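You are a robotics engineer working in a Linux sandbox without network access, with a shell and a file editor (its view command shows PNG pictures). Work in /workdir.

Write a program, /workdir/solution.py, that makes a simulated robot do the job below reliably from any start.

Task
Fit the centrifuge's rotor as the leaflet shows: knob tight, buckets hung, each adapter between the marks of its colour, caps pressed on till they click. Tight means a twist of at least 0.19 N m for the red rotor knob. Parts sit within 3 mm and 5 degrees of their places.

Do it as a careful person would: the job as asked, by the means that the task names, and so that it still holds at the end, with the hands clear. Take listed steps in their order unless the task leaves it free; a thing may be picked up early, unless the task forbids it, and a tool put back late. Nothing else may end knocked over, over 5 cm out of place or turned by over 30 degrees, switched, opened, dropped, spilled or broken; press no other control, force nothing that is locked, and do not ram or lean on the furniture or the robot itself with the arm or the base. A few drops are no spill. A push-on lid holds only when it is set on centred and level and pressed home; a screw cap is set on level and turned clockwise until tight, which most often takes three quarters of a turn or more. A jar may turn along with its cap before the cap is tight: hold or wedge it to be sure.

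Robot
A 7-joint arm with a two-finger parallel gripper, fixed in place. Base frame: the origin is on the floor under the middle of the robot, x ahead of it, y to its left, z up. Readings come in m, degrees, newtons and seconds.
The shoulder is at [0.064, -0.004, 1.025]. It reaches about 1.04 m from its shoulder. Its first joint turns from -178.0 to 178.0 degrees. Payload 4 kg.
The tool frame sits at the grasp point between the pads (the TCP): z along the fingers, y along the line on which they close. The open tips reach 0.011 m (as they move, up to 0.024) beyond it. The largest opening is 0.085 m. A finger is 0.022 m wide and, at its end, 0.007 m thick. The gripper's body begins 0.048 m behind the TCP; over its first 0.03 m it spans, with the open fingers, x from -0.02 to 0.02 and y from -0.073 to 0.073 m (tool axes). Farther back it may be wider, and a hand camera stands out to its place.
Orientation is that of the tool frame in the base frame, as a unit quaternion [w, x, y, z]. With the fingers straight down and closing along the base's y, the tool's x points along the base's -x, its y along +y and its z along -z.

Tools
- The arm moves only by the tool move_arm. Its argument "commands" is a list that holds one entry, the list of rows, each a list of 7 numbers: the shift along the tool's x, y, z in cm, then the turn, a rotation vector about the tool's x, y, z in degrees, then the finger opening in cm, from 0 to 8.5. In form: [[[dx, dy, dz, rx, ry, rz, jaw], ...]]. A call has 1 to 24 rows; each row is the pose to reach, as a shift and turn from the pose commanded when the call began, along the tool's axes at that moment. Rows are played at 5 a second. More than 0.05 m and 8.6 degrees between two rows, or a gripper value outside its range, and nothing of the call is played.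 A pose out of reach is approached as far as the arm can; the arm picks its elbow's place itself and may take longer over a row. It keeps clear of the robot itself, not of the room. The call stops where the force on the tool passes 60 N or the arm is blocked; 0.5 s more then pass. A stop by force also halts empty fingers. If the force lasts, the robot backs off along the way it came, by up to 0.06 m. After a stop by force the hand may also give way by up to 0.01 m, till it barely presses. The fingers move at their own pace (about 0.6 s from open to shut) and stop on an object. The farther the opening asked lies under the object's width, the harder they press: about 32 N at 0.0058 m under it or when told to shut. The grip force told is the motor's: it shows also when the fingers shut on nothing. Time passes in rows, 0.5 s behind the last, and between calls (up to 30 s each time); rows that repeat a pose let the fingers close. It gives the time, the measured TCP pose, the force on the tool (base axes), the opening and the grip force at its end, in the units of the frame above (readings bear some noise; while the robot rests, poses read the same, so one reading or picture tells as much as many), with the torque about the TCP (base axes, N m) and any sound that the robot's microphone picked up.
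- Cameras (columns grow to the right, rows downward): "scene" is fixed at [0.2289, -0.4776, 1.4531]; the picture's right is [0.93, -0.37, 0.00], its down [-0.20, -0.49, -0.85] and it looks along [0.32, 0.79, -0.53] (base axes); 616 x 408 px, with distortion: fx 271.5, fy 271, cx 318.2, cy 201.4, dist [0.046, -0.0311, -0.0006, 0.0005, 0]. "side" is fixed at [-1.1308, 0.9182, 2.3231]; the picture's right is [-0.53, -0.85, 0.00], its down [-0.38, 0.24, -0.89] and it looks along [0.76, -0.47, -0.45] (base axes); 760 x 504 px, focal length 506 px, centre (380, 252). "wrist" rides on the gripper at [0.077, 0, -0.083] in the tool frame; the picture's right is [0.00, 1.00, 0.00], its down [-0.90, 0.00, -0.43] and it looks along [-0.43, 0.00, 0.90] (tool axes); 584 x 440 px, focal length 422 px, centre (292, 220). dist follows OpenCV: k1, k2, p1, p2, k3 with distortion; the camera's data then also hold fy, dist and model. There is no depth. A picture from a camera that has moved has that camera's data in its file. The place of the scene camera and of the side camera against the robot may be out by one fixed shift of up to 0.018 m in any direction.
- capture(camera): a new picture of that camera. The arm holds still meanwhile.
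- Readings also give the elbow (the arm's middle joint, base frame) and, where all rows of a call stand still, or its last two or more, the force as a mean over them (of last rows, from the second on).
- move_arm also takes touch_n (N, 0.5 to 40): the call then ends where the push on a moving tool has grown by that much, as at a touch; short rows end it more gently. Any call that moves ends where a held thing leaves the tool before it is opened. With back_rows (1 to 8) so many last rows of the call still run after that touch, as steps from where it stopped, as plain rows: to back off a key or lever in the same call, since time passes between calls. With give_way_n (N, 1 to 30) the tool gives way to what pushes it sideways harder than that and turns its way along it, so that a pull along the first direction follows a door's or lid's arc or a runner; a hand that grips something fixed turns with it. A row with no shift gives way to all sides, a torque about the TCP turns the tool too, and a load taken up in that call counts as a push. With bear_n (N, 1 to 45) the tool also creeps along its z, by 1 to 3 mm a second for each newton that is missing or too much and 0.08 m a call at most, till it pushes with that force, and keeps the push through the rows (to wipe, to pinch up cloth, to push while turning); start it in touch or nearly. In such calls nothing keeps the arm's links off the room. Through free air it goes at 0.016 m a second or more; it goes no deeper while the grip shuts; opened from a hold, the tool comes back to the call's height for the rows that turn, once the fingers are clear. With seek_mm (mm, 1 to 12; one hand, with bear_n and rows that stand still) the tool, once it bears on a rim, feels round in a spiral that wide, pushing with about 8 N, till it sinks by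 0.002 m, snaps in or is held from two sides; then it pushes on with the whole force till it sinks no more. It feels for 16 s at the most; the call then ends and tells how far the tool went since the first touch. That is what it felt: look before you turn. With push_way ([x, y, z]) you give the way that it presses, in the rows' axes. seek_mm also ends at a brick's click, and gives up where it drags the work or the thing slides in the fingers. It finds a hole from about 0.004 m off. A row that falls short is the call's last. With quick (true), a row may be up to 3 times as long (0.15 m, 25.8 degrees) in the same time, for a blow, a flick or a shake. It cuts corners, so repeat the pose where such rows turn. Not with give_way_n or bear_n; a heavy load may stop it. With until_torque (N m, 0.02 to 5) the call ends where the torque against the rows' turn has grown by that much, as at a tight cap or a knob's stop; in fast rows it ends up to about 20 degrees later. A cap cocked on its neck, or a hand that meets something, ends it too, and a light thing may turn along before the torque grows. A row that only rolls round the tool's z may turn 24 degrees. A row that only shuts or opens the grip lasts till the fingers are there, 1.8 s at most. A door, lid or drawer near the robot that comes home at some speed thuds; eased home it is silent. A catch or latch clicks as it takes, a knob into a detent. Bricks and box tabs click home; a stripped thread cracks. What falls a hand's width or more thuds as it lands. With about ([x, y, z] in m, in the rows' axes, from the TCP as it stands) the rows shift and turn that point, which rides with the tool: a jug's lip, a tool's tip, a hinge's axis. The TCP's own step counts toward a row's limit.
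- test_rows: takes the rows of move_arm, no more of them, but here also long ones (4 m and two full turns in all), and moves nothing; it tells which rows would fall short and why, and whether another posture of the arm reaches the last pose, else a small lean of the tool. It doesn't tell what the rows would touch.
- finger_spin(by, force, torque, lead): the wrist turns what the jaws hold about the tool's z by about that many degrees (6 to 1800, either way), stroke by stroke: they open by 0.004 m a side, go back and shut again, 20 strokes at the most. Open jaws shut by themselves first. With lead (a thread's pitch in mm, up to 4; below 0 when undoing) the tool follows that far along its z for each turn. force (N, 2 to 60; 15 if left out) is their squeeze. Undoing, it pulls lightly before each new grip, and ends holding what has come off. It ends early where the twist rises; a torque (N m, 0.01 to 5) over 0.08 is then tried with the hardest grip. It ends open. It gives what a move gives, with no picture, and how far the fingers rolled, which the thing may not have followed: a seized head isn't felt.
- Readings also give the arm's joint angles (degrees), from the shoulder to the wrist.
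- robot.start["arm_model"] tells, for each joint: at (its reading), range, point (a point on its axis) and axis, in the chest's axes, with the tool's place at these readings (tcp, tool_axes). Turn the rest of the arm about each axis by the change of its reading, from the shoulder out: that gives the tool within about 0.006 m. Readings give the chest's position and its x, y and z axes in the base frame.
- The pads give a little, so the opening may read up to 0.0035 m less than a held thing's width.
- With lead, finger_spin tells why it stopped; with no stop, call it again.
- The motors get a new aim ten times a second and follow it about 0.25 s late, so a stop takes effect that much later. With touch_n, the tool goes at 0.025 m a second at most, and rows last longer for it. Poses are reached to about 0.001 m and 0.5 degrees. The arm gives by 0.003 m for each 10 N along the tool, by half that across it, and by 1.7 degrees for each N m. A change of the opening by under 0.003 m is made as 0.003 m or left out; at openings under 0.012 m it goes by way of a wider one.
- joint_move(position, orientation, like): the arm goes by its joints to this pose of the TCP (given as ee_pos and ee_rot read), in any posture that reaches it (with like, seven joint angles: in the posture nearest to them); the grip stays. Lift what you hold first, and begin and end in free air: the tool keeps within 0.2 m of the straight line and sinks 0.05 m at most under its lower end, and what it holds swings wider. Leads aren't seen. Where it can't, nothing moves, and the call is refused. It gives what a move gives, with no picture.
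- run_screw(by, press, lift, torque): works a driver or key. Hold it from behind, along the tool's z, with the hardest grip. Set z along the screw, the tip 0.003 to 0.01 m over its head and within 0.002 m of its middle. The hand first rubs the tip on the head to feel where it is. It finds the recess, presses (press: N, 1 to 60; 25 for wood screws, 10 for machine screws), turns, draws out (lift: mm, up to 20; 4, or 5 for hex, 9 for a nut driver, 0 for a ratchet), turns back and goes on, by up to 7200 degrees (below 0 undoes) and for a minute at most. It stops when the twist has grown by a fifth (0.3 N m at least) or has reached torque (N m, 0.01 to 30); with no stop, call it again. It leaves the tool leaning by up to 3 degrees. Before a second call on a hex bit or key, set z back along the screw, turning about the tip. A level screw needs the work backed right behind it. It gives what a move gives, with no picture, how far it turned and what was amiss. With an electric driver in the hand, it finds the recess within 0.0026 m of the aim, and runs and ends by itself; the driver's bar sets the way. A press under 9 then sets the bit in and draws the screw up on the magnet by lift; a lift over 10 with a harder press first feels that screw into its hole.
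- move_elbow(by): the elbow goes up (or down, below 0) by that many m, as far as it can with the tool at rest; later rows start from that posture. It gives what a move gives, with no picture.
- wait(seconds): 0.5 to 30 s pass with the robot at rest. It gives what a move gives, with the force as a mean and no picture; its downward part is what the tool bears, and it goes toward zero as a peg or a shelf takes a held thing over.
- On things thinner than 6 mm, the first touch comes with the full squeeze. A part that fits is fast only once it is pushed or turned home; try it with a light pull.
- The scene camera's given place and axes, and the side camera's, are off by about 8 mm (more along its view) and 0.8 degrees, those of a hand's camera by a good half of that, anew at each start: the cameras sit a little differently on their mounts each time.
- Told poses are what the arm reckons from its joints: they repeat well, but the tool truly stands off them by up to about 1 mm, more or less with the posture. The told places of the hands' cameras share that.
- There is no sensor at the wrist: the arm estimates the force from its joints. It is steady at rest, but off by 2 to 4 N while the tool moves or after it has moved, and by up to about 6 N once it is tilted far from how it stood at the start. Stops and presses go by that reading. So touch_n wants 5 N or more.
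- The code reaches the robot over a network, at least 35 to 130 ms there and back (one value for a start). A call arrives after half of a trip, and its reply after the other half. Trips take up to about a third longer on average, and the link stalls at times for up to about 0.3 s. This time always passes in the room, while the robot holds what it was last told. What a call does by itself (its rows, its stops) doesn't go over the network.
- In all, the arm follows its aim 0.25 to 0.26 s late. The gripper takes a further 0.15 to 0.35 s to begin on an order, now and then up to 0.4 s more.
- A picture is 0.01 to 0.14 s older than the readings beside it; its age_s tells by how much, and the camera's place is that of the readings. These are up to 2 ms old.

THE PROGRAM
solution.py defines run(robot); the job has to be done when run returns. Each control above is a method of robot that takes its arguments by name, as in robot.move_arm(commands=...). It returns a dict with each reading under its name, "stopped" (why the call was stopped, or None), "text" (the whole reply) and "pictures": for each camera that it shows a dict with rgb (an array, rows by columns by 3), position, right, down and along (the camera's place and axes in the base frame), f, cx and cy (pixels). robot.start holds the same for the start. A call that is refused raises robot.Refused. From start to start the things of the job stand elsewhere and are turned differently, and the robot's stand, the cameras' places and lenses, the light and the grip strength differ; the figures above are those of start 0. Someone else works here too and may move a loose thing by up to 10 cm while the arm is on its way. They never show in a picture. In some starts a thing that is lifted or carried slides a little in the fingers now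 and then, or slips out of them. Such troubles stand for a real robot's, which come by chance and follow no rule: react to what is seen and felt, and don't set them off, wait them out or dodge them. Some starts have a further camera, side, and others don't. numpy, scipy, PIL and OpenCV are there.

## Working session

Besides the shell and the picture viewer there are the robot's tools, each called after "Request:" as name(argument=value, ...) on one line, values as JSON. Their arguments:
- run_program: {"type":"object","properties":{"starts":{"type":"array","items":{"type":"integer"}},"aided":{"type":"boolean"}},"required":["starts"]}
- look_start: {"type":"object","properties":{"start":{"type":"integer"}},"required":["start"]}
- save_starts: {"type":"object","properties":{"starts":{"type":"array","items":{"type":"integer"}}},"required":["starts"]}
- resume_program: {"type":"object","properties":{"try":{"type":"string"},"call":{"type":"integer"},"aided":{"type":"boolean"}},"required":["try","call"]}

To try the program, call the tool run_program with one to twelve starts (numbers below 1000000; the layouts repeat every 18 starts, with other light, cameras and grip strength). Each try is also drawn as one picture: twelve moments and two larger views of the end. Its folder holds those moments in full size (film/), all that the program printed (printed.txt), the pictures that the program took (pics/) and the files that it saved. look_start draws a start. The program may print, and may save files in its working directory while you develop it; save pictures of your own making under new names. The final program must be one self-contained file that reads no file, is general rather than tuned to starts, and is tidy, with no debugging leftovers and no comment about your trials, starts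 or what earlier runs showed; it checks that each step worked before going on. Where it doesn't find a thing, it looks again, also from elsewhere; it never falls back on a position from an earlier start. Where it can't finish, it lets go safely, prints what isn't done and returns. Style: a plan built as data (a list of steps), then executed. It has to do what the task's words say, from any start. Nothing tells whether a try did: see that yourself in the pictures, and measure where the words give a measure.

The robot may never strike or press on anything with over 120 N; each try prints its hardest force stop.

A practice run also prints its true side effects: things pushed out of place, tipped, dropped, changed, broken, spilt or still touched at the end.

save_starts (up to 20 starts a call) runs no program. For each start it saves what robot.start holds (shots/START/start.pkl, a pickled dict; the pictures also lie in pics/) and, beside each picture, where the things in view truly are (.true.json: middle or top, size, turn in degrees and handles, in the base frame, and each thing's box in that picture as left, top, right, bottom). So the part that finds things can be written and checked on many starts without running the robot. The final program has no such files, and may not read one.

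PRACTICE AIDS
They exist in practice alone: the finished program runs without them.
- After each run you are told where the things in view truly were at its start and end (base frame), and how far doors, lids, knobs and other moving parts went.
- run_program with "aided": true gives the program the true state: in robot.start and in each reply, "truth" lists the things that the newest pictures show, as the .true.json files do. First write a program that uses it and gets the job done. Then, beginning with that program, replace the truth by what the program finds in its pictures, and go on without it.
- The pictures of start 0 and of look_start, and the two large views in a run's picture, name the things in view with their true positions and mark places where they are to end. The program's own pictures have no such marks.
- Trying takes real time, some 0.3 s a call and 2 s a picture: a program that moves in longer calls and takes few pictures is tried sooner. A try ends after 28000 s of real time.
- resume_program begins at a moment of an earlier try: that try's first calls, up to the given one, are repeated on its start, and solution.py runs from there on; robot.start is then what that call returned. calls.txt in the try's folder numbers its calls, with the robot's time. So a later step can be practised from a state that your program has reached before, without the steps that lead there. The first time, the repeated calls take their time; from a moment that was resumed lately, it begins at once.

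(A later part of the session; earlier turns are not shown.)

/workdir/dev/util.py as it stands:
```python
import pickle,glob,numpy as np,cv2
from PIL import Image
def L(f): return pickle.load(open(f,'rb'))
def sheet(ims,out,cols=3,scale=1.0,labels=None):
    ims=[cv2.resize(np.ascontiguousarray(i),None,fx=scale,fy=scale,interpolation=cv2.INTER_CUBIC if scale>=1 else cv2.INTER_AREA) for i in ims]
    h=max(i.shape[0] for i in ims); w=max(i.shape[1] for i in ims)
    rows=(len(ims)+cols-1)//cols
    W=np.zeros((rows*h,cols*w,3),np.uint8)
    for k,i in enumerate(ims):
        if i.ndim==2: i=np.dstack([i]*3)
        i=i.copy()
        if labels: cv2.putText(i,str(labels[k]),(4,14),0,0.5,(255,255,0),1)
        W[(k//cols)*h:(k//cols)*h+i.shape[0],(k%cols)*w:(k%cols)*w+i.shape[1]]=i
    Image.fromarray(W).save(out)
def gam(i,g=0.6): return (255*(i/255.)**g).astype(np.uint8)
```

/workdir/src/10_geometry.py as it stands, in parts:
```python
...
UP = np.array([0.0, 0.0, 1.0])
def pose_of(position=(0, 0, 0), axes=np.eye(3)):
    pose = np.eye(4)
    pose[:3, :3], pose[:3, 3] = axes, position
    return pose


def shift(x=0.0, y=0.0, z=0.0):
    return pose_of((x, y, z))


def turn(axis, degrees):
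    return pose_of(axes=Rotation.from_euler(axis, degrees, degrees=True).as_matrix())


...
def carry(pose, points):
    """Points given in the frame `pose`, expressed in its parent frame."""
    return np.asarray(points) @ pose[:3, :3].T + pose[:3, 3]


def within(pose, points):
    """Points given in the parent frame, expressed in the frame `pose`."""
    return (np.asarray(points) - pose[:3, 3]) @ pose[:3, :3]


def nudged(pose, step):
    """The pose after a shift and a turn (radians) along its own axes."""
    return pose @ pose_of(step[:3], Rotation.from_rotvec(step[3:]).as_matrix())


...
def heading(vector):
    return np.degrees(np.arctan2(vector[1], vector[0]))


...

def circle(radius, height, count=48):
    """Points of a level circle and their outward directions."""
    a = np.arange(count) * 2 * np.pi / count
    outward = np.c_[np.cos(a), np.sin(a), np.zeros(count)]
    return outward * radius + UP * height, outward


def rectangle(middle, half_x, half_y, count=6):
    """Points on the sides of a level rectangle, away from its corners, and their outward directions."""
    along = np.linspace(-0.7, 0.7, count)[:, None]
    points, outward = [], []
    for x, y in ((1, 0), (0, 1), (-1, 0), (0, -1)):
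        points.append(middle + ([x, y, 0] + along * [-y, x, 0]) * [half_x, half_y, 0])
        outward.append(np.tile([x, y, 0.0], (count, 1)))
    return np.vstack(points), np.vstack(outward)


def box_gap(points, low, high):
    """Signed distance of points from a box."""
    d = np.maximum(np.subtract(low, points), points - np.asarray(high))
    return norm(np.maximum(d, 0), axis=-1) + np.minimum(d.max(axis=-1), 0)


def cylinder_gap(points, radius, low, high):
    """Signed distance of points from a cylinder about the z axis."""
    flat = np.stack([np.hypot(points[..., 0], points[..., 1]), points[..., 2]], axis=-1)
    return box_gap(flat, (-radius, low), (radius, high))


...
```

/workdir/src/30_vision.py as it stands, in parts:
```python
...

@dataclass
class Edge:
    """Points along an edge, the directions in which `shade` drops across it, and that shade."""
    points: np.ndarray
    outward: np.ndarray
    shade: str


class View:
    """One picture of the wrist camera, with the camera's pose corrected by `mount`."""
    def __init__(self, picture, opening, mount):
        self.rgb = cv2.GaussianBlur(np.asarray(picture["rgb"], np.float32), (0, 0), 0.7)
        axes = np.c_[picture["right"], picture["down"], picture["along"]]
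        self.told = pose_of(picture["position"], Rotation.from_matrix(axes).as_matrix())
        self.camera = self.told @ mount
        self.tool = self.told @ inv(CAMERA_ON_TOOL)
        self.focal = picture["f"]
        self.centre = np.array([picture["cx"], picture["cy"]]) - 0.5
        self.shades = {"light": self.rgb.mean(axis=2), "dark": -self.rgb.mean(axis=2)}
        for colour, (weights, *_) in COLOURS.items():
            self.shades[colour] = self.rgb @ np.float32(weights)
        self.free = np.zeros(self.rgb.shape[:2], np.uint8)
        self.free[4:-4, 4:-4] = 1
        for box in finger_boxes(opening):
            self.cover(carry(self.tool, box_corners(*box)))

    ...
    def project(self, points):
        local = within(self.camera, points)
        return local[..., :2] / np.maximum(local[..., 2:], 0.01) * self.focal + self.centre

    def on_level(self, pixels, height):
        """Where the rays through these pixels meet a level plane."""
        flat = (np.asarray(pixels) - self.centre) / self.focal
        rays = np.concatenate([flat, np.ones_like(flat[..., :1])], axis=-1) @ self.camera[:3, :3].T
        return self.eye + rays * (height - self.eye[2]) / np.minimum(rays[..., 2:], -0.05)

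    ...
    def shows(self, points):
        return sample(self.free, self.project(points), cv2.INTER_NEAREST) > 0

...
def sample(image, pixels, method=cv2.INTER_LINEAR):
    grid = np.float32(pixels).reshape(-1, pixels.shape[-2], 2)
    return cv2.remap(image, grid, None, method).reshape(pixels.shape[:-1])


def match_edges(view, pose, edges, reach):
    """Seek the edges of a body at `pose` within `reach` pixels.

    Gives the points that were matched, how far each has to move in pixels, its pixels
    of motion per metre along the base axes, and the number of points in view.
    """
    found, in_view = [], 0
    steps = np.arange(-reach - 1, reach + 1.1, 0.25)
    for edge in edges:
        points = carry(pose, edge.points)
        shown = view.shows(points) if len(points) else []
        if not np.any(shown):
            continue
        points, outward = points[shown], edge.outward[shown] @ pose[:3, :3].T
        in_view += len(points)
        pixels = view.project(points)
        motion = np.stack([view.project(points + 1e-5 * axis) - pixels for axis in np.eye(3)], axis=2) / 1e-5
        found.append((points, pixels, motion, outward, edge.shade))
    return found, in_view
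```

View /workdir/v/a.png

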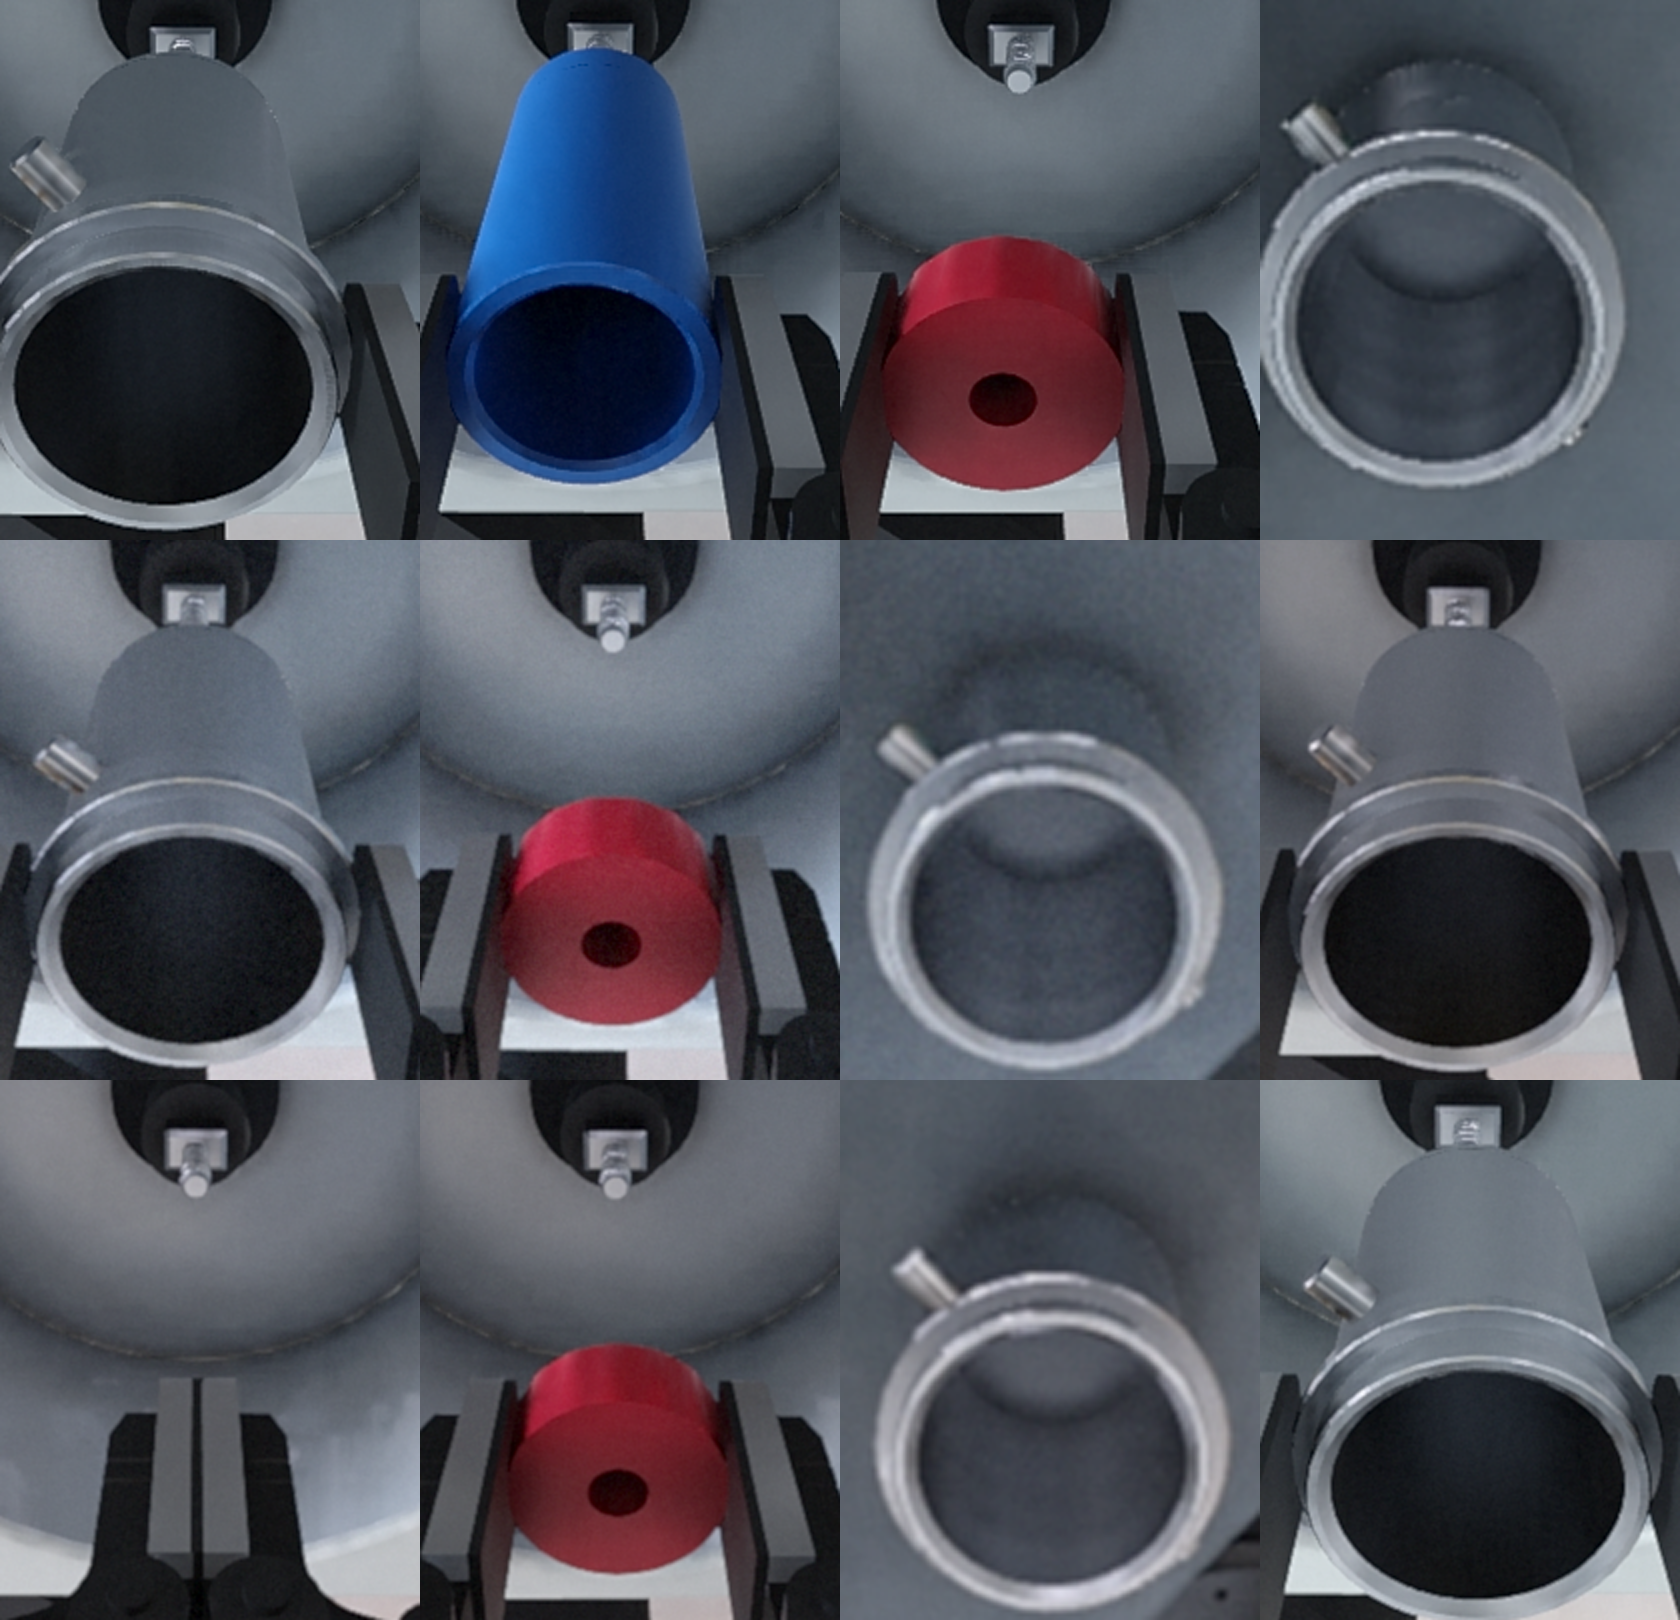

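```bash
cd /workdir && python - <<'E'
import re
s=open('src/10_geometry.py').read()
a=s.index('def circle'); b=s.index('def box_gap')
s=s[:a]+'''def circle(radius, height, count=48):
    """Points of a level circle and its anticlockwise direction at each."""
    a = np.arange(count) * 2 * np.pi / count
    outward = np.c_[np.cos(a), np.sin(a), np.zeros(count)]
    return outward * radius + UP * height, np.cross(UP, outward)


def rectangle(middle, half_x, half_y, count=6):
    """Points on the sides of a level rectangle and its anticlockwise direction at each."""
    outward = np.repeat(circle(1, 0, 4)[0], count, axis=0)
    along = np.cross(UP, outward)
    spread = np.tile(np.linspace(-0.7, 0.7, count), 4)[:, None]
    return middle + (outward + spread * along) * [half_x, half_y, 0], along


'''+s[b:]
open('src/10_geometry.py','w').write(s)
s=open('src/30_vision.py').read()
s=s.replace('''    """Points along an edge, the directions in which `shade` drops across it, and that shade."""
    points: np.ndarray
    outward: np.ndarray''','''    """Points of an edge and its direction at each; `shade` is stronger on the left of it."""
    points: np.ndarray
    along: np.ndarray''')
s=s[:s.index('def match_edges')]+'''def match_edges(view, pose, edges, reach):
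    """Seek the edges of a body at `pose` within `reach` pixels.

    For each edge point in view this gives the point, the pixels that it moves across its edge
    per metre along the base axes, and how far off the edge was seen (NaN if it was not).
    """
    steps = np.arange(-reach - 0.75, reach + 0.8, 0.25)
    rows = [np.zeros((0, 7))]
    for edge in edges:
        points = carry(pose, edge.points)
        shown = view.shows(points)
        if not shown.any():
            continue
        points, along = points[shown], edge.along[shown] @ pose[:3, :3].T
        pixels = view.project(points)
        motion = (view.project(points[:, None] + 1e-5 * np.eye(3)) - pixels[:, None]) / 1e-5
        across = np.einsum("ni,nij->nj", along, motion)[:, ::-1] * [-1, 1]
        across /= norm(across, axis=1, keepdims=True) + 1e-12
        profile = sample(view.shades[edge.shade], pixels[:, None] + across[:, None] * steps[:, None])
        drop = profile[:, :-4] - profile[:, 4:]
        if edge.shade == "either":
            drop = abs(drop)
        each, best = np.arange(len(points)), drop[:, 1:-1].argmax(axis=1) + 1
        before, peak, after = (drop[each, best + k] for k in (-1, 0, 1))
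        offset = steps[best + 2] + 0.125 * (before - after) / np.minimum(before - 2 * peak + after, -1e-6)
        offset[(peak < FAINTEST_EDGE) | (peak < before) | (peak < after)] = np.nan
        rows.append(np.c_[points, np.einsum("nij,nj->ni", motion, across), offset])
    rows = np.vstack(rows)
    return rows[:, :3], rows[:, 3:6], rows[:, 6]


def sensitivity(pose, points, gain):
    """Pixels of edge motion for each of the six ways of nudging `pose`."""
    return np.c_[gain @ pose[:3, :3], np.cross(points - pose[:3, 3], gain) @ pose[:3, :3]]


def robust_step(jacobian, offsets, so_far, spread, scale):
    """Least squares step that ignores stray edges and keeps the unknowns within about `spread`."""
    seen = np.isfinite(offsets)
    jacobian, offsets = jacobian[seen] * spread, offsets[seen]
    step, weights = np.zeros(len(spread)), np.ones(len(offsets))
    for _ in range(6):
        weighted = jacobian.T * weights
        step = np.linalg.solve(weighted @ jacobian + np.eye(len(spread)), weighted @ offsets - so_far / spread)
        weights = 1 / (1 + ((offsets - jacobian @ step) / scale) ** 2)
    return step * spread


def leeway(millimetres, degrees):
    """How far a pose may be off, along and about its own three axes."""
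    return np.r_[np.broadcast_to(millimetres, 3) / 1000, np.radians(np.broadcast_to(degrees, 3))] + 1e-7


def agreement(views, outline, pose):
    """The share of a body's edges that the views show where `pose` puts them."""
    shares = []
    for view in views:
        edges = outline(view, pose)
        offsets = match_edges(view, pose, edges, 2)[2]
        shares.append((np.sum(abs(offsets) < 1), max(len(offsets), 0.45 * sum(len(e.points) for e in edges))))
    return np.divide(*np.sum(shares, axis=0))


def fit_pose(views, outline, guess, spread, reaches=(6, 4, 2, 1.5)):
    """Fit the edges given by `outline(view, pose)` to the views; gives the pose and its agreement."""
    total, pose = np.zeros(6), guess
    for reach in reaches:
        matches = [match_edges(view, pose, outline(view, pose), reach) for view in views]
        points, gain, offsets = (np.concatenate(column) for column in zip(*matches))
        total += robust_step(sensitivity(pose, points, gain), offsets, total, spread, reach / 4)
        pose = nudged(guess, total)
    return pose, agreement(views, outline, pose)


def fit_mount(views, outline, guess):
    """From views of one fixed body, find how the camera truly sits on the hand, and the body's pose."""
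    spread = np.concatenate([leeway(5, 0.6), leeway(20, (0, 0, 5))] + [leeway(0.3, 0.04)] * len(views))
    total = np.zeros(len(spread))
    for reach in (14, 10, 7, 4, 2.5, 1.5, 1.5):
        pose, blocks, offsets = nudged(guess, total[6:12]), [], []
        for index, view in enumerate(views):
            own = slice(12 + 6 * index, 18 + 6 * index)
            view.camera = nudged(view.told, total[:6] + total[own])
            points, gain, offset = match_edges(view, pose, outline(view, pose), reach)
            block = np.zeros((len(points), len(spread)))
            block[:, :6] = block[:, own] = -sensitivity(view.camera, points, gain)
            block[:, 6:12] = sensitivity(pose, points, gain)
            blocks.append(block)
            offsets.append(offset)
        total += robust_step(np.vstack(blocks), np.concatenate(offsets), total, spread, reach / 4)
    return nudged(np.eye(4), total[:6]), nudged(guess, total[6:12])


def plan_view(view, image, middle, half, cell):
    """The image redrawn from above on the level of `middle`; also where it is valid, and each cell's place."""
    ticks = np.arange(-half, half + cell / 2, cell)
    places = middle + np.stack([*np.meshgrid(ticks, ticks), np.zeros((len(ticks),) * 2)], axis=-1)
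    pixels = view.project(places)
    return sample(image, pixels), np.float32(sample(view.free, pixels, cv2.INTER_NEAREST)), places


def ring_mean(image, valid, inner, outer):
    """Mean of the image over a ring around each cell; NaN where most of the ring is out of view."""
    ticks = np.arange(-int(outer), int(outer) + 1)
    radius = np.hypot(*np.meshgrid(ticks, ticks))
    ring = np.float32((radius >= inner) & (radius <= outer))
    total, count = (cv2.filter2D(layer, -1, ring / ring.sum(), borderType=cv2.BORDER_CONSTANT)
                    for layer in (image * valid, valid))
    return np.where(count > 0.5, total / np.maximum(count, 0.5), np.nan)


def peaks(score, places, least, apart, most):
    """The places of the highest scores, no two of them nearer than `apart`."""
    score = np.nan_to_num(score, nan=-np.inf)
    for _ in range(most):
        best = np.unravel_index(score.argmax(), score.shape)
        if score[best] < least:
            return
        yield places[best]
        score[norm(places - places[best], axis=-1) < apart] = -np.inf


'''
s=s.replace('''        self.shades = {"light": self.rgb.mean(axis=2), "dark": -self.rgb.mean(axis=2)}
''','''        light = self.rgb.mean(axis=2)
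        self.shades = {"light": light, "dark": -light, "either": light}
''').replace('''

@dataclass
class Edge''','''FAINTEST_EDGE = 2.5


@dataclass
class Edge''',1)
open('src/30_vision.py','w').write(s)
E
cat > src/40_centrifuge.py <<'E'
# ---------------------------------------------------------------- the centrifuge
# Its frame lies on the bench under the spindle, with x towards the lid's hinge.

HOUSING_HALF, HOUSING_TOP = 0.135, 0.150
BOWL_RADIUS, BOWL_FLOOR = 0.120, 0.035
CONE_RADIUS, SHOULDER, KEY_TOP, STUD_TOP = 0.032, 0.092, 0.1045, 0.134
LID = shift(0.137, 0, 0.169) @ turn("y", 25)
LID_BOX = ((-0.020, -0.137, 0.0), (0.005, 0.137, 0.275))
HANDLE_BOX = ((-0.020, -0.06, 0.27), (0.015, 0.06, 0.32))
BENCH_HEIGHTS = np.arange(0.62, 0.87, 0.02)


def centrifuge_gap(points):
    """Distance of points, given in its frame, from the centrifuge."""
    mirrored = np.stack([points[..., 0], abs(points[..., 1]), points[..., 2]], axis=-1)
    block = box_gap(points, (-HOUSING_HALF, -HOUSING_HALF, -1), (HOUSING_HALF, HOUSING_HALF, HOUSING_TOP))
    on_lid = within(LID, points)
    return np.min([np.maximum(block, -cylinder_gap(points, BOWL_RADIUS, BOWL_FLOOR, 1)),
                   cylinder_gap(points, CONE_RADIUS, 0, 0.05), cylinder_gap(points, 0.02, 0, SHOULDER),
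                   box_gap(mirrored, (0.075, 0, -1), (0.125, 0.167, 0.03)),
                   box_gap(on_lid, *LID_BOX), box_gap(on_lid, *HANDLE_BOX)], axis=0)


def bowl_outline(view, pose):
    """The cone's foot, the rim of the bowl's floor and those top edges that stand against the bench."""
    eye = within(pose, view.eye)
    edges = []
    for radius, shade in ((CONE_RADIUS, "dark"), (BOWL_RADIUS - 0.001, "light")):
        points, along = circle(radius, BOWL_FLOOR)
        at_rim = points + (eye - points) * (HOUSING_TOP - BOWL_FLOOR) / (eye[2] - BOWL_FLOOR)
        edges.append((points, along, shade, norm(at_rim[:, :2], axis=1) < BOWL_RADIUS - 0.004))
    points, along = rectangle(UP * (HOUSING_TOP - 0.0022), HOUSING_HALF, HOUSING_HALF, 16)
    outward = np.cross(along, UP)
    edges.append((points, along, "light", (outward @ eye < HOUSING_HALF - 0.01) & (outward[:, 0] < 0.5)))
    return [Edge(points[keep], along[keep], shade) for points, along, shade, keep in edges if keep.any()]


def spindle_outline(view, pose):
    """The bowl together with the spindle's key and the tip of its stud."""
    return bowl_outline(view, pose) + [Edge(*rectangle(UP * KEY_TOP, 0.006, 0.009), "light"),
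                                       Edge(*circle(0.003, STUD_TOP, 16), "light")]


def find_centrifuge(views):
    """Find the black cone in its bowl, the white square around it and the side with the blue lid."""
    rim = rectangle(UP * HOUSING_TOP, HOUSING_HALF - 0.008, HOUSING_HALF - 0.008, 12)[0]
    around = rectangle(UP * HOUSING_TOP, HOUSING_HALF + 0.008, HOUSING_HALF + 0.008, 12)[0]
    best, best_share = None, 0.55
    for view in views:
        light, level = view.shades["light"], BENCH_HEIGHTS.mean() + BOWL_FLOOR
        flat, valid, places = plan_view(view, light, view.on_level(view.centre, level), 0.2, 0.004)
        darkness = 1 - ring_mean(flat, valid, 0, 8) / (ring_mean(flat, valid, 10, 16) + 1)

        def contrast(pose):
            inside, outside = (sample(light, view.project(carry(pose, ring))) for ring in (rim, around))
            return np.sum(np.minimum(inside - outside, 60) * view.shows(carry(pose, around)))

        for place in peaks(darkness, places, 0.35, 0.06, 3):
            guesses = [pose_of(view.on_level(view.project(place), bench + BOWL_FLOOR) - UP * BOWL_FLOOR)
                       @ turn("z", yaw) for bench in BENCH_HEIGHTS for yaw in range(0, 90, 3)]
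            guess = max(guesses, key=contrast)
            guess = max((guess @ turn("z", yaw) for yaw in (0, 90, 180, 270)), key=lambda g: lid_blue(views, g))
            pose, share = fit_pose([view], bowl_outline, guess, leeway(20, (0, 0, 5)), (10, 7, 4, 2))
            pose, share = fit_pose([view], bowl_outline, pose, leeway(5, 1), (4, 2))
            if share > best_share:
                best, best_share = pose_of(pose[:3, 3]) @ turn("z", heading(pose[:3, 0])), share
    return best


def lid_blue(views, pose):
    """How much of the place where the lid would stand looks blue."""
    points = carry(pose @ LID, [(-0.02, y, z) for y in np.linspace(-0.1, 0.1, 9) for z in (0.02, 0.04, 0.06)])
    count = 0
    for view in views:
        blue, light = (sample(view.shades[shade], view.project(points)) for shade in ("blue", "light"))
        count += np.sum((blue > 0.4 * light) & view.shows(points))
    return count


E
cat > dev/lib.py <<'E'
import glob,sys
sys.path.insert(0,'/workdir/dev')
from util import *
SRC=''.join(open(f).read() for f in sorted(glob.glob('/workdir/src/*.py')))
open('/tmp/sol_mod.py','w').write(SRC)
sys.path.insert(0,'/tmp'); sys.dont_write_bytecode=True
import sol_mod
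from sol_mod import *
np.set_printoptions(precision=4,suppress=True,linewidth=170)
def V(f,mount=np.eye(4)):
    d=L(f); v=View(d,d['w'],mount); v.d=d; v.name=f.split('/')[-1]; return v
def draw(v,items,scale=1):
    im=cv2.resize(v.d['rgb'],None,fx=scale,fy=scale,interpolation=cv2.INTER_CUBIC)
    for outline,pose in items:
        for e in outline(v,pose):
            P=carry(pose,e.points)
            for u,ok in zip(v.project(P),v.shows(P)):
                cv2.circle(im,tuple(int(x) for x in np.clip(np.round(((u+.5)*scale-.5)*16),-1e6,1e6)),12,(255,0,255) if ok else (255,128,0),-1,cv2.LINE_AA,4)
    return im
def vec(T): return np.r_[T[:3,3]*1000,np.degrees(Rotation.from_matrix(T[:3,:3]).as_rotvec())].round(2)
E
cat > /tmp/t1.py <<'E'
import sys; sys.path.insert(0,'/workdir/dev')
from lib import *
import time
ims=[];M={}
for s in range(1,7):
    fs=sorted(glob.glob(f'runs/008_start{s}/*.pkl'))
    vs=[V(f) for f in fs[:6]]
    t=time.time(); c=find_centrifuge(vs[:3]); print(s,vec(c),time.time()-t)
    m,c2=fit_mount(vs,bowl_outline,c); print('   ',vec(m),vec(c2),[round(agreement([v],bowl_outline,c2),2) for v in vs])
    m,c2=fit_mount(vs,spindle_outline,c); print('   ',vec(m),vec(c2),[round(agreement([v],spindle_outline,c2),2) for v in vs])
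    print('     ',[tuple(vec(inv(v.told@m)@v.camera)[:3].round(1).tolist()) for v in vs])
    M[s]=(m,c2)
    if s in(2,5): ims+=[draw(v,[(spindle_outline,c2)]) for v in vs[2:5]]
sheet(ims,'v/a.png',3); pickle.dump(M,open('/tmp/M.pkl','wb'))
E
python /tmp/t1.py
```

```text
1 [440.02 346.02 747.69   0.     0.    42.8 ] 0.3619534969329834
    [ 3.66  0.74  6.81  0.22  0.06 -0.23] [444.03 342.8  741.48  -0.     0.    42.98] [np.float64(0.66), np.float64(0.66), np.float64(0.35), np.float64(0.68), np.float64(0.53), np.float64(0.61)]
    [ 3.59  0.88  6.62  0.22  0.07 -0.2 ] [443.85 342.65 741.43   0.    -0.    42.97] [np.float64(0.72), np.float64(0.69), np.float64(0.6), np.float64(0.67), np.float64(0.67), np.float64(0.68)]
      [(-0.0, 0.1, -0.0), (0.1, 0.2, -0.0), (-0.0, 0.1, -0.1), (-0.0, -0.1, -0.2), (-0.0, 0.1, 0.0), (0.0, 0.1, 0.1)]
2 [503.31 346.36 734.99   0.     0.    40.86] 0.35786914825439453
    [ 0.55 -6.15 -3.99 -0.17 -0.17 -0.14] [505.39 349.31 739.6   -0.    -0.    41.04] [np.float64(0.68), np.float64(0.67), np.float64(0.6), np.float64(0.62), np.float64(0.49), np.float64(0.55)]
    [ 0.35 -4.71 -5.1  -0.01 -0.14 -0.11] [505.26 349.12 740.47   0.    -0.    41.08] [np.float64(0.74), np.float64(0.72), np.float64(0.71), np.float64(0.66), np.float64(0.59), np.float64(0.6)]
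      [(0.1, 0.1, -0.1), (0.1, 0.1, 0.0), (-0.0, 0.1, -0.1), (-0.1, -0.1, -0.2), (0.0, 0.1, 0.0), (0.1, -0.0, 0.0)]
3 [509.78 278.85 739.28   0.     0.    40.82] 0.3577601909637451
    [-3.89  1.29  0.58  0.17 -0.26  0.25] [505.73 284.76 740.6    0.     0.    40.48] [np.float64(0.45), np.float64(0.66), np.float64(0.67), np.float64(0.59), np.float64(0.63), np.float64(0.62)]
    [-3.64  2.48 -0.42  0.31 -0.31  0.26] [505.53 284.75 741.14  -0.    -0.    40.54] [np.float64(0.67), np.float64(0.74), np.float64(0.72), np.float64(0.73), np.float64(0.7), np.float64(0.65)]
      [(-0.0, 0.1, -0.1), (0.0, 0.1, -0.2), (0.1, 0.1, -0.0), (-0.0, -0.1, -0.3), (0.1, 0.1, 0.0), (-0.0, 0.0, 0.2)]
4 [389.24 337.11 737.54   0.     0.    49.42] 0.3195536136627197
    [ 1.77 -2.35 -0.24  0.39 -0.7  -0.14] [391.48 343.85 741.48  -0.     0.    49.54] [np.float64(0.64), np.float64(0.68), np.float64(0.13), np.float64(0.75), np.float64(0.58), np.float64(0.64)]
    [ 2.33 -2.6   0.02  0.35 -0.79 -0.23] [391.36 343.67 741.05   0.    -0.    49.64] [np.float64(0.69), np.float64(0.73), np.float64(0.3), np.float64(0.76), np.float64(0.69), np.float64(0.64)]
      [(-0.0, 0.1, -0.1), (0.0, 0.1, -0.1), (-0.0, -0.0, 0.0), (-0.1, -0.1, -0.1), (0.0, -0.0, 0.2), (-0.0, -0.0, 0.1)]
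5 [441.13 300.23 734.92   0.     0.    40.02] 0.2819380760192871
    [-1.15 -5.76 -2.87  0.25  0.06 -0.3 ] [444.57 308.81 739.5    0.     0.    40.35] [np.float64(0.67), np.float64(0.66), np.float64(0.4), np.float64(0.58), np.float64(0.51), np.float64(0.51)]
    [-0.93 -4.42 -4.    0.39  0.02 -0.33] [444.41 308.63 740.36   0.    -0.    40.38] [np.float64(0.7), np.float64(0.73), np.float64(0.64), np.float64(0.66), np.float64(0.62), np.float64(0.53)]
      [(0.0, 0.1, -0.1), (0.1, 0.2, -0.1), (-0.1, 0.1, -0.1), (-0.1, -0.1, -0.1), (-0.1, 0.1, -0.0), (-0.0, 0.1, -0.0)]
6 [499.54 341.61 745.72   0.     0.    46.67] 0.36084985733032227
    [-2.66 -1.39  6.08  0.06 -0.19 -0.23] [498.52 346.42 740.69   0.    -0.    46.93] [np.float64(0.64), np.float64(0.67), np.float64(0.6), np.float64(0.61), np.float64(0.54), np.float64(0.59)]
    [-2.82 -1.01  5.83  0.11 -0.18 -0.24] [498.51 346.42 740.73   0.    -0.    46.93] [np.float64(0.73), np.float64(0.7), np.float64(0.73), np.float64(0.71), np.float64(0.65), np.float64(0.64)]
      [(0.0, 0.1, -0.2), (-0.0, 0.2, -0.2), (-0.0, 0.1, -0.2), (0.0, 0.0, -0.4), (-0.1, 0.1, -0.0), (-0.0, 0.1, 0.0)]
```

```bash
cd /workdir && cat > /tmp/t2.py <<'E'
import sys; sys.path.insert(0,'/workdir/dev')
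from lib import *
M=L('/tmp/M.pkl'); ims=[];ims2=[]
for s in (1,2,3,5):
    m,c=M[s]
    fs=sorted(glob.glob(f'runs/008_start{s}/*.pkl'))
    for i in (1,3,4):
        v=V(fs[i],m)
        out=[]
        for e in spindle_outline(v,c):
            P,g,o=match_edges(v,c,[e],4); out.append('%5.2f±%4.2f (%3.0f%%)'%(np.nanmedian(o),np.nanmedian(abs(o-np.nanmedian(o))),100*np.isfinite(o).mean()) if len(o) else '-')
        print(s,i,*out)
        if i>1:
            im=draw(v,[(spindle_outline,c)],3); u=(v.project(carry(c,[0,0,.07]))*3).astype(int)
            ims.append(gam(im[u[1]-200:u[1]+220,u[0]-200:u[0]+200]))
sheet(ims,'v/a.png',4)
E
python /tmp/t2.py
```

```text
1 1 -0.22±0.23 (100%) -3.03±0.68 ( 56%) -0.08±0.27 (100%)  0.09±0.29 (100%)  0.30±0.31 ( 94%)
1 3 -0.10±0.20 (100%) -0.33±1.41 ( 44%) -0.44±0.06 (100%) -0.96±0.98 ( 96%) -0.26±0.35 (100%)
1 4  0.24±0.34 ( 79%)  0.57±0.55 ( 60%) -  0.06±0.18 ( 96%) -0.09±0.19 (100%)
2 1 -0.34±0.17 (100%) -3.42±0.56 ( 31%)  0.06±0.27 (100%)  0.30±0.22 (100%)  0.52±0.23 ( 81%)
2 3 -0.21±0.18 (100%) -3.16±0.93 ( 33%) -0.39±0.27 (100%) -0.19±0.62 ( 96%)  0.41±0.63 (100%)
2 4  0.05±0.36 ( 83%)  0.90±0.25 ( 51%) -2.72±0.10 (100%)  0.69±0.43 ( 92%)  0.08±0.15 (100%)
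3 1 -0.20±0.16 (100%) -2.63±0.65 ( 67%) -0.32±0.18 (100%)  0.15±0.25 (100%)  0.28±0.31 (100%)
3 3 -0.16±0.21 (100%) -3.00±0.92 ( 56%) -0.75±0.17 (100%) -0.00±0.21 (100%) -0.10±0.31 (100%)
3 4 -0.04±0.20 ( 81%)  0.81±0.23 ( 77%) -3.69±0.00 (100%)  0.22±0.21 (100%) -0.01±0.14 (100%)
5 1 -0.44±0.12 (100%) -3.47±0.29 ( 23%) -0.21±0.22 (100%)  0.20±0.18 (100%)  0.37±0.81 ( 81%)
5 3 -0.23±0.26 (100%) -3.72±0.13 ( 19%) -0.18±0.13 ( 95%)  0.42±0.27 (100%)  0.43±0.72 (100%)
5 4  0.09±0.38 ( 77%)  0.34±0.55 ( 46%)  0.65±0.00 (100%)  0.46±0.15 (100%) -0.03±0.36 ( 88%)
```

View /workdir/v/a.png

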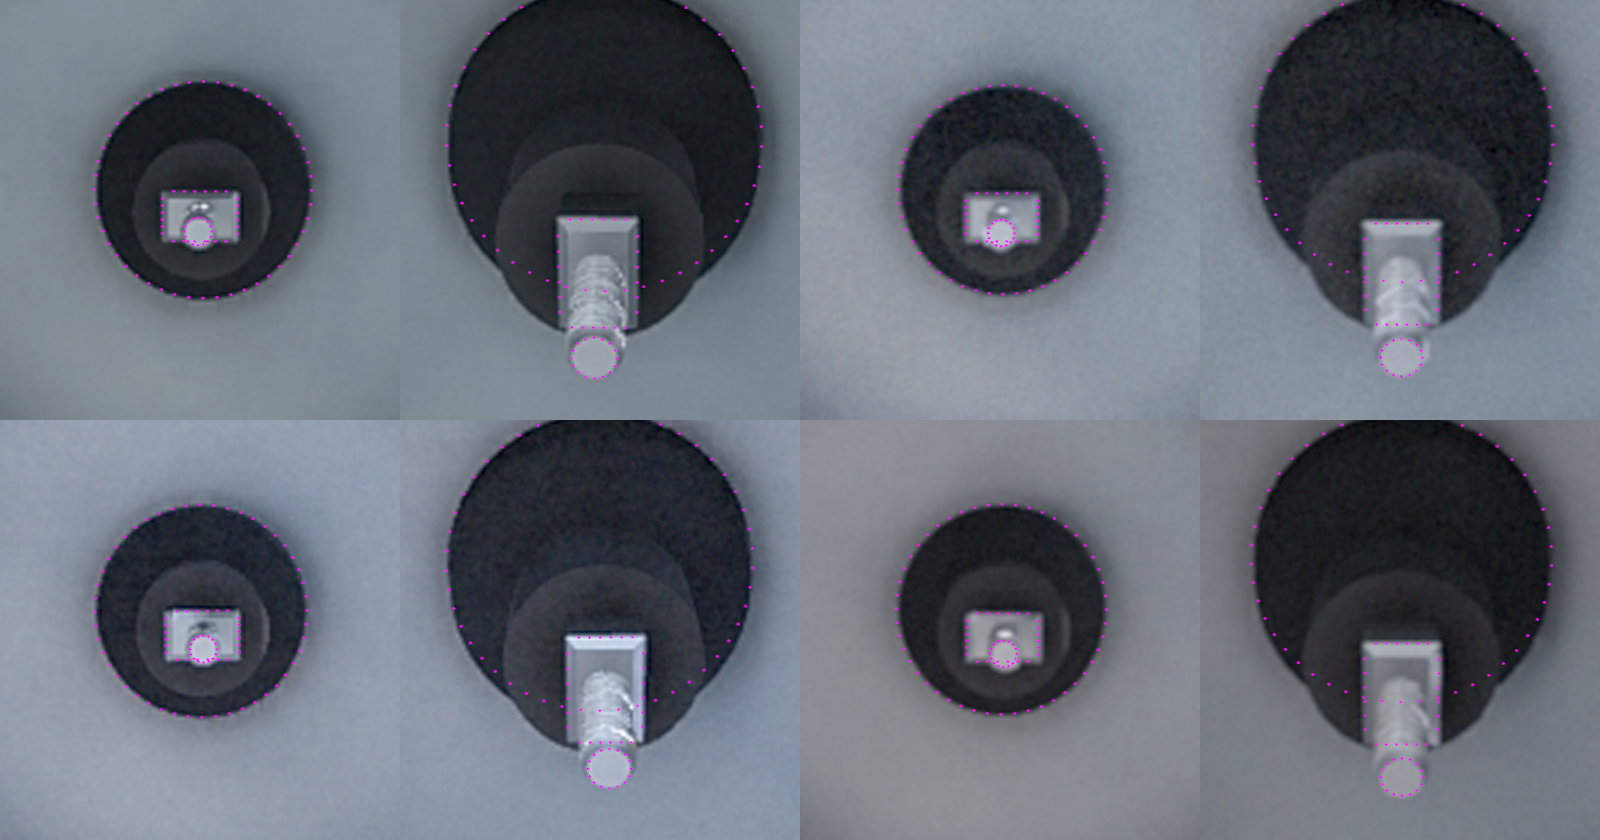

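```bash
cd /workdir && python - <<'E'
import numpy as np
print(np.load('dev/x0.npy')*1000)
s=open('src/40_centrifuge.py').read()
a=s.index('def bowl_outline'); b=s.index('def spindle_outline')
s=s[:a]+'''def housing_outline(view, pose):
    """The foot of the cone and those top edges of the housing that stand against the bench."""
    points, along = rectangle(UP * (HOUSING_TOP - 0.0022), HOUSING_HALF, HOUSING_HALF, 16)
    outward = np.cross(along, UP)
    keep = (outward @ within(pose, view.eye) < HOUSING_HALF - 0.01) & (outward[:, 0] < 0.5)
    return [Edge(*circle(CONE_RADIUS, BOWL_FLOOR), "dark"), Edge(points[keep], along[keep], "light")]


'''+s[b:]
s=s.replace('bowl_outline','housing_outline').replace('The bowl together','The housing together')
open('src/40_centrifuge.py','w').write(s)
s=open('src/30_vision.py').read()
s=s.replace('''        shown = view.shows(points)
        if not shown.any():
            continue
''','''        shown = view.shows(points) if len(points) else []
        if not np.any(shown):
            continue
''')
open('src/30_vision.py','w').write(s)
E
cat > src/50_parts.py <<'E'
# ---------------------------------------------------------------- the parts
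# A part's frame lies in the middle of its foot, with z along its axis.

@dataclass(frozen=True)
class Shape:
    colour: str
    profile: tuple      # (radius, height) of the circles that bound it
    mouth: tuple        # (radius, height) of its opening
    tips_at: float      # the height down to which the finger tips take it

    @property
    def radius(self):
        return max(radius for radius, _ in self.profile)

    @property
    def height(self):
        return self.profile[-1][1]


ADAPTER_PROFILE = ((0.0168, 0.0), (0.0184, 0.0016), (0.0184, 0.086))
SHAPES = {
    "rotor": Shape(None, ((0.018, 0.0), (0.018, 0.030)), (0.0045, 0.030), 0.0175),
    "knob": Shape("red", ((0.016, 0.0), (0.016, 0.020)), (0.00415, 0.020), 0.005),
    "bucket": Shape(None, ((0.020, 0.0), (0.022, 0.002), (0.022, 0.076)), (0.01925, 0.0742), 0.062),
    "blue adapter": Shape("blue", ADAPTER_PROFILE, (0.0145, 0.0846), 0.072),
    "yellow adapter": Shape("yellow", ADAPTER_PROFILE, (0.0085, 0.0846), 0.072),
    "cap": Shape("green", ((0.0255, 0.0), (0.0255, 0.024), (0.0235, 0.026)), (0.0225, 0.0), 0.006),
}
FLANGE_RADIUS, FLANGE_TOP = 0.025, 0.069
PIN_RADIUS, PIN_HEIGHT, PIN_END = 0.003, 0.052, 0.031
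ARM_TOP, ARM_END, NOTCH_RADIUS, NOTCH_FLOOR = 0.016, 0.075, 0.062, 0.007
MARK_MIDDLE, MARK_HALVES = (0.0435, 0.0275), (0.0095, 0.0035)
SEAT_COLOURS = ("yellow", "blue", "yellow", "blue")


def silhouette(view, pose, profile, shade, count=64):
    """The outer contour of a convex round body as this view shows it."""
    points = np.vstack([circle(radius, height, 60)[0] for radius, height in profile])
    pixels = view.project(carry(pose, points))
    hull = cv2.convexHull(np.float32(pixels), clockwise=True, returnPoints=False).ravel()
    hull = np.r_[hull, hull[0]]
    length = np.r_[0, np.cumsum(norm(np.diff(pixels[hull], axis=0), axis=1))]
    here, ahead = (np.stack([np.interp((np.arange(count) + lead) / count * length[-1], length, column)
                             for column in points[hull].T], axis=1) for lead in (0, 0.1))
    return Edge(here, (ahead - here) / (norm(ahead - here, axis=1, keepdims=True) + 1e-12), shade)


def mark_poses():
    """Colour and pose, in the rotor's frame, of the eight marks."""
    return [(colour, turn("z", 90 * seat) @ shift(MARK_MIDDLE[0], side * MARK_MIDDLE[1], ARM_TOP))
            for seat, colour in enumerate(SEAT_COLOURS) for side in (1, -1)]


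@lru_cache
def rotor_edges():
    points, along = rectangle(np.zeros(3), *MARK_HALVES, 4)
    edges = [Edge(*circle(*SHAPES["rotor"].mouth, 24), "dark")]
    for shade in ("yellow", "blue"):
        marks = [mark for colour, mark in mark_poses() if colour == shade]
        edges.append(Edge(np.vstack([carry(mark, points) for mark in marks]),
                          np.vstack([along @ mark[:3, :3].T for mark in marks]), shade))
    return edges


def outline_of(kind):
    """The function that lists the edges which a part of this kind shows."""
    shape = SHAPES[kind]

    def outline(view, pose):
        if kind == "rotor":
            return rotor_edges()
        radius, height = shape.mouth
        side = 1 if height > 0 else -1
        eye = within(pose, view.eye) - UP * height
        edges = [silhouette(view, pose, shape.profile, shape.colour or "either", 64 if shape.colour else 40)]
        if side * eye[2] > 0.4 * norm(eye):
            points, along = circle(radius, height, 24 if shape.colour else 64)
            edges.append(Edge(points, -side * along, shape.colour or "light"))
        return edges

    return outline


E
cat > /tmp/t1.py <<'E'
import sys; sys.path.insert(0,'/workdir/dev')
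from lib import *
KIND={'rotor':'rotor','rotor bucket':'bucket','green bucket cap':'cap','blue tube adapter':'blue adapter','yellow tube adapter':'yellow adapter','red rotor knob':'knob'}
ims=[];M={}
for s in range(1,7):
    fs=sorted(glob.glob(f'runs/008_start{s}/*.pkl'))
    vs=[V(f) for f in fs[:6]]
    c=find_centrifuge(vs[:3])
    m,c2=fit_mount(vs,spindle_outline,c); print(s,vec(m),vec(c2),np.round([agreement([v],spindle_outline,c2) for v in vs],2))
    M[s]=(m,c2)
    for f in fs:
        if 'pre' in f or 'held' in f:
            v=V(f,m); nm=f.split('pre' if 'pre' in f else 'held')[-1][:-4]
            ts=[t for t in v.d['truth'] if t['name'].endswith(nm)]
            if not ts: continue
            t=min(ts,key=lambda t:norm((t['centre']-v.tool[:3,3])[:2])); k=KIND[t['name']]
            if norm((t['centre']-v.tool[:3,3])[:2])>.01: continue
            g=pose_of(np.array(t['centre'])-UP*SHAPES[k].height/2)@turn('z',t['yaw'] if k=='rotor' else heading(v.tool[:3,0]))
            p,sh=fit_pose([v],outline_of(k),g,leeway(3,(0,0,3*(k=='rotor'))) if 'pre' in f else leeway(3,(3,3,3*(k=='rotor'))))
            res=[]
            for e in outline_of(k)(v,p):
                o=match_edges(v,p,[e],2)[2]; res.append('%5.2f±%4.2f'%(np.nanmedian(o),np.nanmedian(abs(o-np.nanmedian(o)))))
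            print('   %-16s'%v.name[4:-4],'%.2f'%sh,vec(inv(g)@p).round(1),(within(v.tool,carry(p,UP*SHAPES[k].height*.9))*1000).round(1),*res)
            if s==2: ims.append(draw(v,[(outline_of(k),p)]))
sheet(ims[:9],'v/a.png',3); pickle.dump(M,open('/tmp/M.pkl','wb'))
E
python /tmp/t1.py
```

```text
[-1.10778036e+00  8.34017424e-01 -3.03100672e+00  1.64212822e+00
  7.06715863e-01 -9.56037709e-01  3.12742500e+02  3.02741530e+02
  7.55698078e+02  1.42097691e+03  3.38461712e+01  5.32207452e+01
  2.36469482e+01  3.13532736e+01]
1 [ 3.51  0.24  7.11  0.13  0.09 -0.21] [443.87 342.64 740.59   0.    -0.    42.99] [0.81 0.95 0.64 0.86 0.75 0.74]
   prerotor         1.00 [ 0.2  0.8  0.9 -0.   0.  -0.2] [  1.   0. 182.]  0.14±0.14  0.08±0.15  0.19±0.16
   heldrotor        0.95 [ 0.7  0.3  0.6  0.3 -0.4  0. ] [ 0.8  0.1 12.1]  0.71±0.28  0.09±0.20  0.06±0.21
   preknob          0.78 [-0.6  0.4 -3.2  0.   0.  -0. ] [ -0.9   0.5 194.6] -0.25±0.41  0.40±0.18
   heldknob         0.62 [-0.3 -0.  -0.4 -0.2 -0.8 -0. ] [-0.3  0.  10.2] -0.00±0.11 -0.43±0.32
   preadapter       0.98 [ 0.1 -0.3  0.3 -0.  -0.   0. ] [  0.    0.1 132.1] -0.02±0.18  0.19±0.33
   heldadapter      0.81 [-0.6 -0.3 -0.2 -0.2 -0.5 -0. ] [-0.6  0.  20.5]  0.07±0.26 -0.72±0.82
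   prebucket        0.65 [ 1.4  0.2  1.8 -0.   0.   0. ] [  1.7  -0.2 140. ] -0.15±0.66 -0.13±0.27
   heldbucket       0.74 [-0.2 -0.2 -0.1  0.1 -0.1  0. ] [ 0.5  0.1 14. ]  0.17±0.39  0.01±0.51
   precap           0.94 [ 0.3  0.3 -0.5  0.   0.  -0. ] [ -0.2   0.2 185.8] -0.03±0.23
2 [ 0.27 -5.6  -4.51 -0.14 -0.13 -0.12] [505.25 349.12 739.38   0.    -0.    41.03] [0.8  0.96 0.81 0.93 0.69 0.7 ]
   prerotor         1.00 [ 0.7  1.   0.1  0.  -0.  -0.1] [  0.2  -1.2 183.2] -0.29±0.10  0.17±0.14  0.24±0.16
   heldrotor        1.00 [ 1.   0.4 -0.3  0.   0.2 -0.4] [ 1.1 -0.  13.5]  0.37±0.13  0.17±0.17  0.20±0.25
   preknob          0.68 [-0.2  0.5 -3.3  0.   0.   0. ] [  0.9  -1.1 193.9] -0.40±0.53  0.70±0.41
   heldknob         0.64 [-1.2 -0.1 -3.1  0.4 -0.9 -0. ] [-1.  -0.1 12.6] -0.26±0.22 -0.33±0.22
   prebucket        0.69 [ 1.1  0.9  0.4 -0.   0.   0. ] [  0.6  -1.  140.3]  0.49±0.48  0.00±0.34
   heldbucket       0.75 [ 0.2  0.1 -1.3  0.2 -0.   0. ] [-1.1  0.  16.1]  0.32±0.59  0.06±0.27
   precap           0.95 [ 0.8 -0.5 -0.9  0.   0.  -0. ] [  1.1   0.5 187.2] -0.04±0.21
   heldcap          0.96 [-0.   0.3 -0.4  1.6 -0.7 -0. ] [1.  0.4 4.2] -0.16±0.48
3 [-3.61  1.66  0.05  0.2  -0.31  0.28] [505.58 284.77 739.9   -0.    -0.    40.54] [0.73 0.99 0.78 0.98 0.75 0.74]
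   prerotor         1.00 [ 0.1  0.2  0.7  0.   0.  -0.4] [ -0.2  -0.7 182.4]  0.05±0.11  0.10±0.13  0.06±0.12
   heldrotor        0.96 [ 0.8  0.2 -0.   0.2 -0.2  0.1] [-0.1 -0.  12.3]  0.61±0.17  0.18±0.18  0.18±0.15
   preknob          0.77 [-0.8  0.4 -3.   0.   0.   0. ] [ -1.5  -0.3 195.1] -0.18±0.30  0.33±0.14
   heldknob         0.62 [-0.4  0.5 -1.6  0.1 -0.3 -0. ] [-1.6 -0.  11.3] -0.12±0.13 -0.31±0.26
   preadapter       1.00 [ 0.1 -0.4 -0.4 -0.  -0.  -0. ] [  0.5  -0.4 133. ]  0.01±0.19 -0.01±0.29
   heldadapter      0.85 [-0.4  0.2 -0.3 -0.2 -0.4 -0. ] [-0.3  0.  21.1]  0.01±0.21 -0.21±0.75
   prebucket        0.63 [ 0.8  1.   1.1 -0.   0.  -0. ] [  0.1  -1.2 140.1] -0.35±0.82 -0.19±0.37
   heldbucket       0.72 [-0.3  0.8 -0.5  0.3  0.1  0. ] [-0.1 -0.  14.4] -0.05±0.35  0.06±0.48
   precap           0.97 [-0.6  0.5 -0.3  0.   0.   0. ] [ -1.3  -0.1 188.4] -0.03±0.20
   heldcap          0.98 [-0.1  0.2 -0.2  0.9 -1.3  0. ] [-0.9  0.3  3.1] -0.01±0.27
4 [ 2.38 -3.31  0.36  0.25 -0.8  -0.21] [391.36 343.68 740.04   0.    -0.    49.64] [0.82 0.97 0.36 0.93 0.74 0.72]
5 [-0.96 -4.76 -3.78  0.35  0.03 -0.33] [444.42 308.65 739.85   0.    -0.    40.39] [0.84 0.99 0.75 0.94 0.73 0.7 ]
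   prerotor         1.00 [ 0.6  0.5  0.2  0.  -0.   0.4] [  1.3   0.4 182.8] -0.23±0.17  0.14±0.11  0.21±0.16
   heldrotor        1.00 [-0.   0.2 -0.4  0.4 -0.2 -0.5] [ 0.7  0.  12.9]  0.40±0.24  0.24±0.21  0.23±0.23
   preknob          0.75 [-0.8  0.9 -2.9  0.   0.   0. ] [ -0.5  -0.5 195.2] -0.18±0.36  0.70±0.18
   heldknob         0.67 [-1.1  0.8 -1.6  0.4 -1.1  0. ] [-1.2  0.1 12. ] -0.04±0.16 -0.33±0.25
   preadapter       0.95 [ 0.6  0.8 -0.5  0.  -0.  -0. ] [  1.7  -0.3 133.6]  0.03±0.18  0.37±0.36
   prebucket        0.60 [ 0.6  0.4  0.  -0.   0.   0. ] [  1.   -0.4 141.8]  0.10±0.66  0.00±0.29
   heldbucket       0.75 [-0.5 -0.2 -1.  -0.4 -0.1  0. ] [ 0.  -0.1 15.2]  0.20±0.46  0.10±0.35
   precap           0.94 [-0.2 -0.2 -0.5  0.   0.  -0. ] [ -0.3   0.2 187.6]  0.04±0.21
6 [-2.96 -1.87  6.37 -0.01 -0.14 -0.23] [498.53 346.41 739.6   -0.     0.    46.93] [0.79 0.95 0.77 0.98 0.74 0.74]
   prerotor         1.00 [ 0.1  0.9  0.5 -0.   0.   0.2] [  1.3  -0.6 182.3] -0.16±0.11  0.17±0.11  0.20±0.15
   heldrotor        0.98 [ 0.3  0.   0.2  0.  -0.  -0.1] [ 0.8  0.1 12.6]  0.54±0.33  0.11±0.17  0.09±0.13
   preknob          0.80 [-0.5  0.7 -2.3  0.   0.   0. ] [ -0.5  -0.9 194.7] -0.28±0.42  0.44±0.12
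   heldknob         0.62 [-0.6 -0.6 -1.1  0.3 -0.8 -0. ] [-1.1  0.2 11.6] -0.16±0.12 -0.27±0.30
   preadapter       0.99 [ 0.3  0.  -1.  -0.  -0.  -0. ] [  0.6   0.1 132.6]  0.02±0.16  0.33±0.38
   heldadapter      0.81 [ 0.2 -0.3 -1.1 -0.3 -0.4 -0. ] [-0.3  0.2 21.1]  0.07±0.33 -0.38±0.97
   prebucket        0.72 [ 0.3  0.5  0.1 -0.   0.  -0. ] [  1.   -0.7 141.1] -0.49±0.77 -0.22±0.52
   heldbucket       0.75 [ 0.4  0.2 -0.6  0.  -0.4 -0. ] [-0.8  0.  14.4]  0.05±0.40 -0.10±0.42
```

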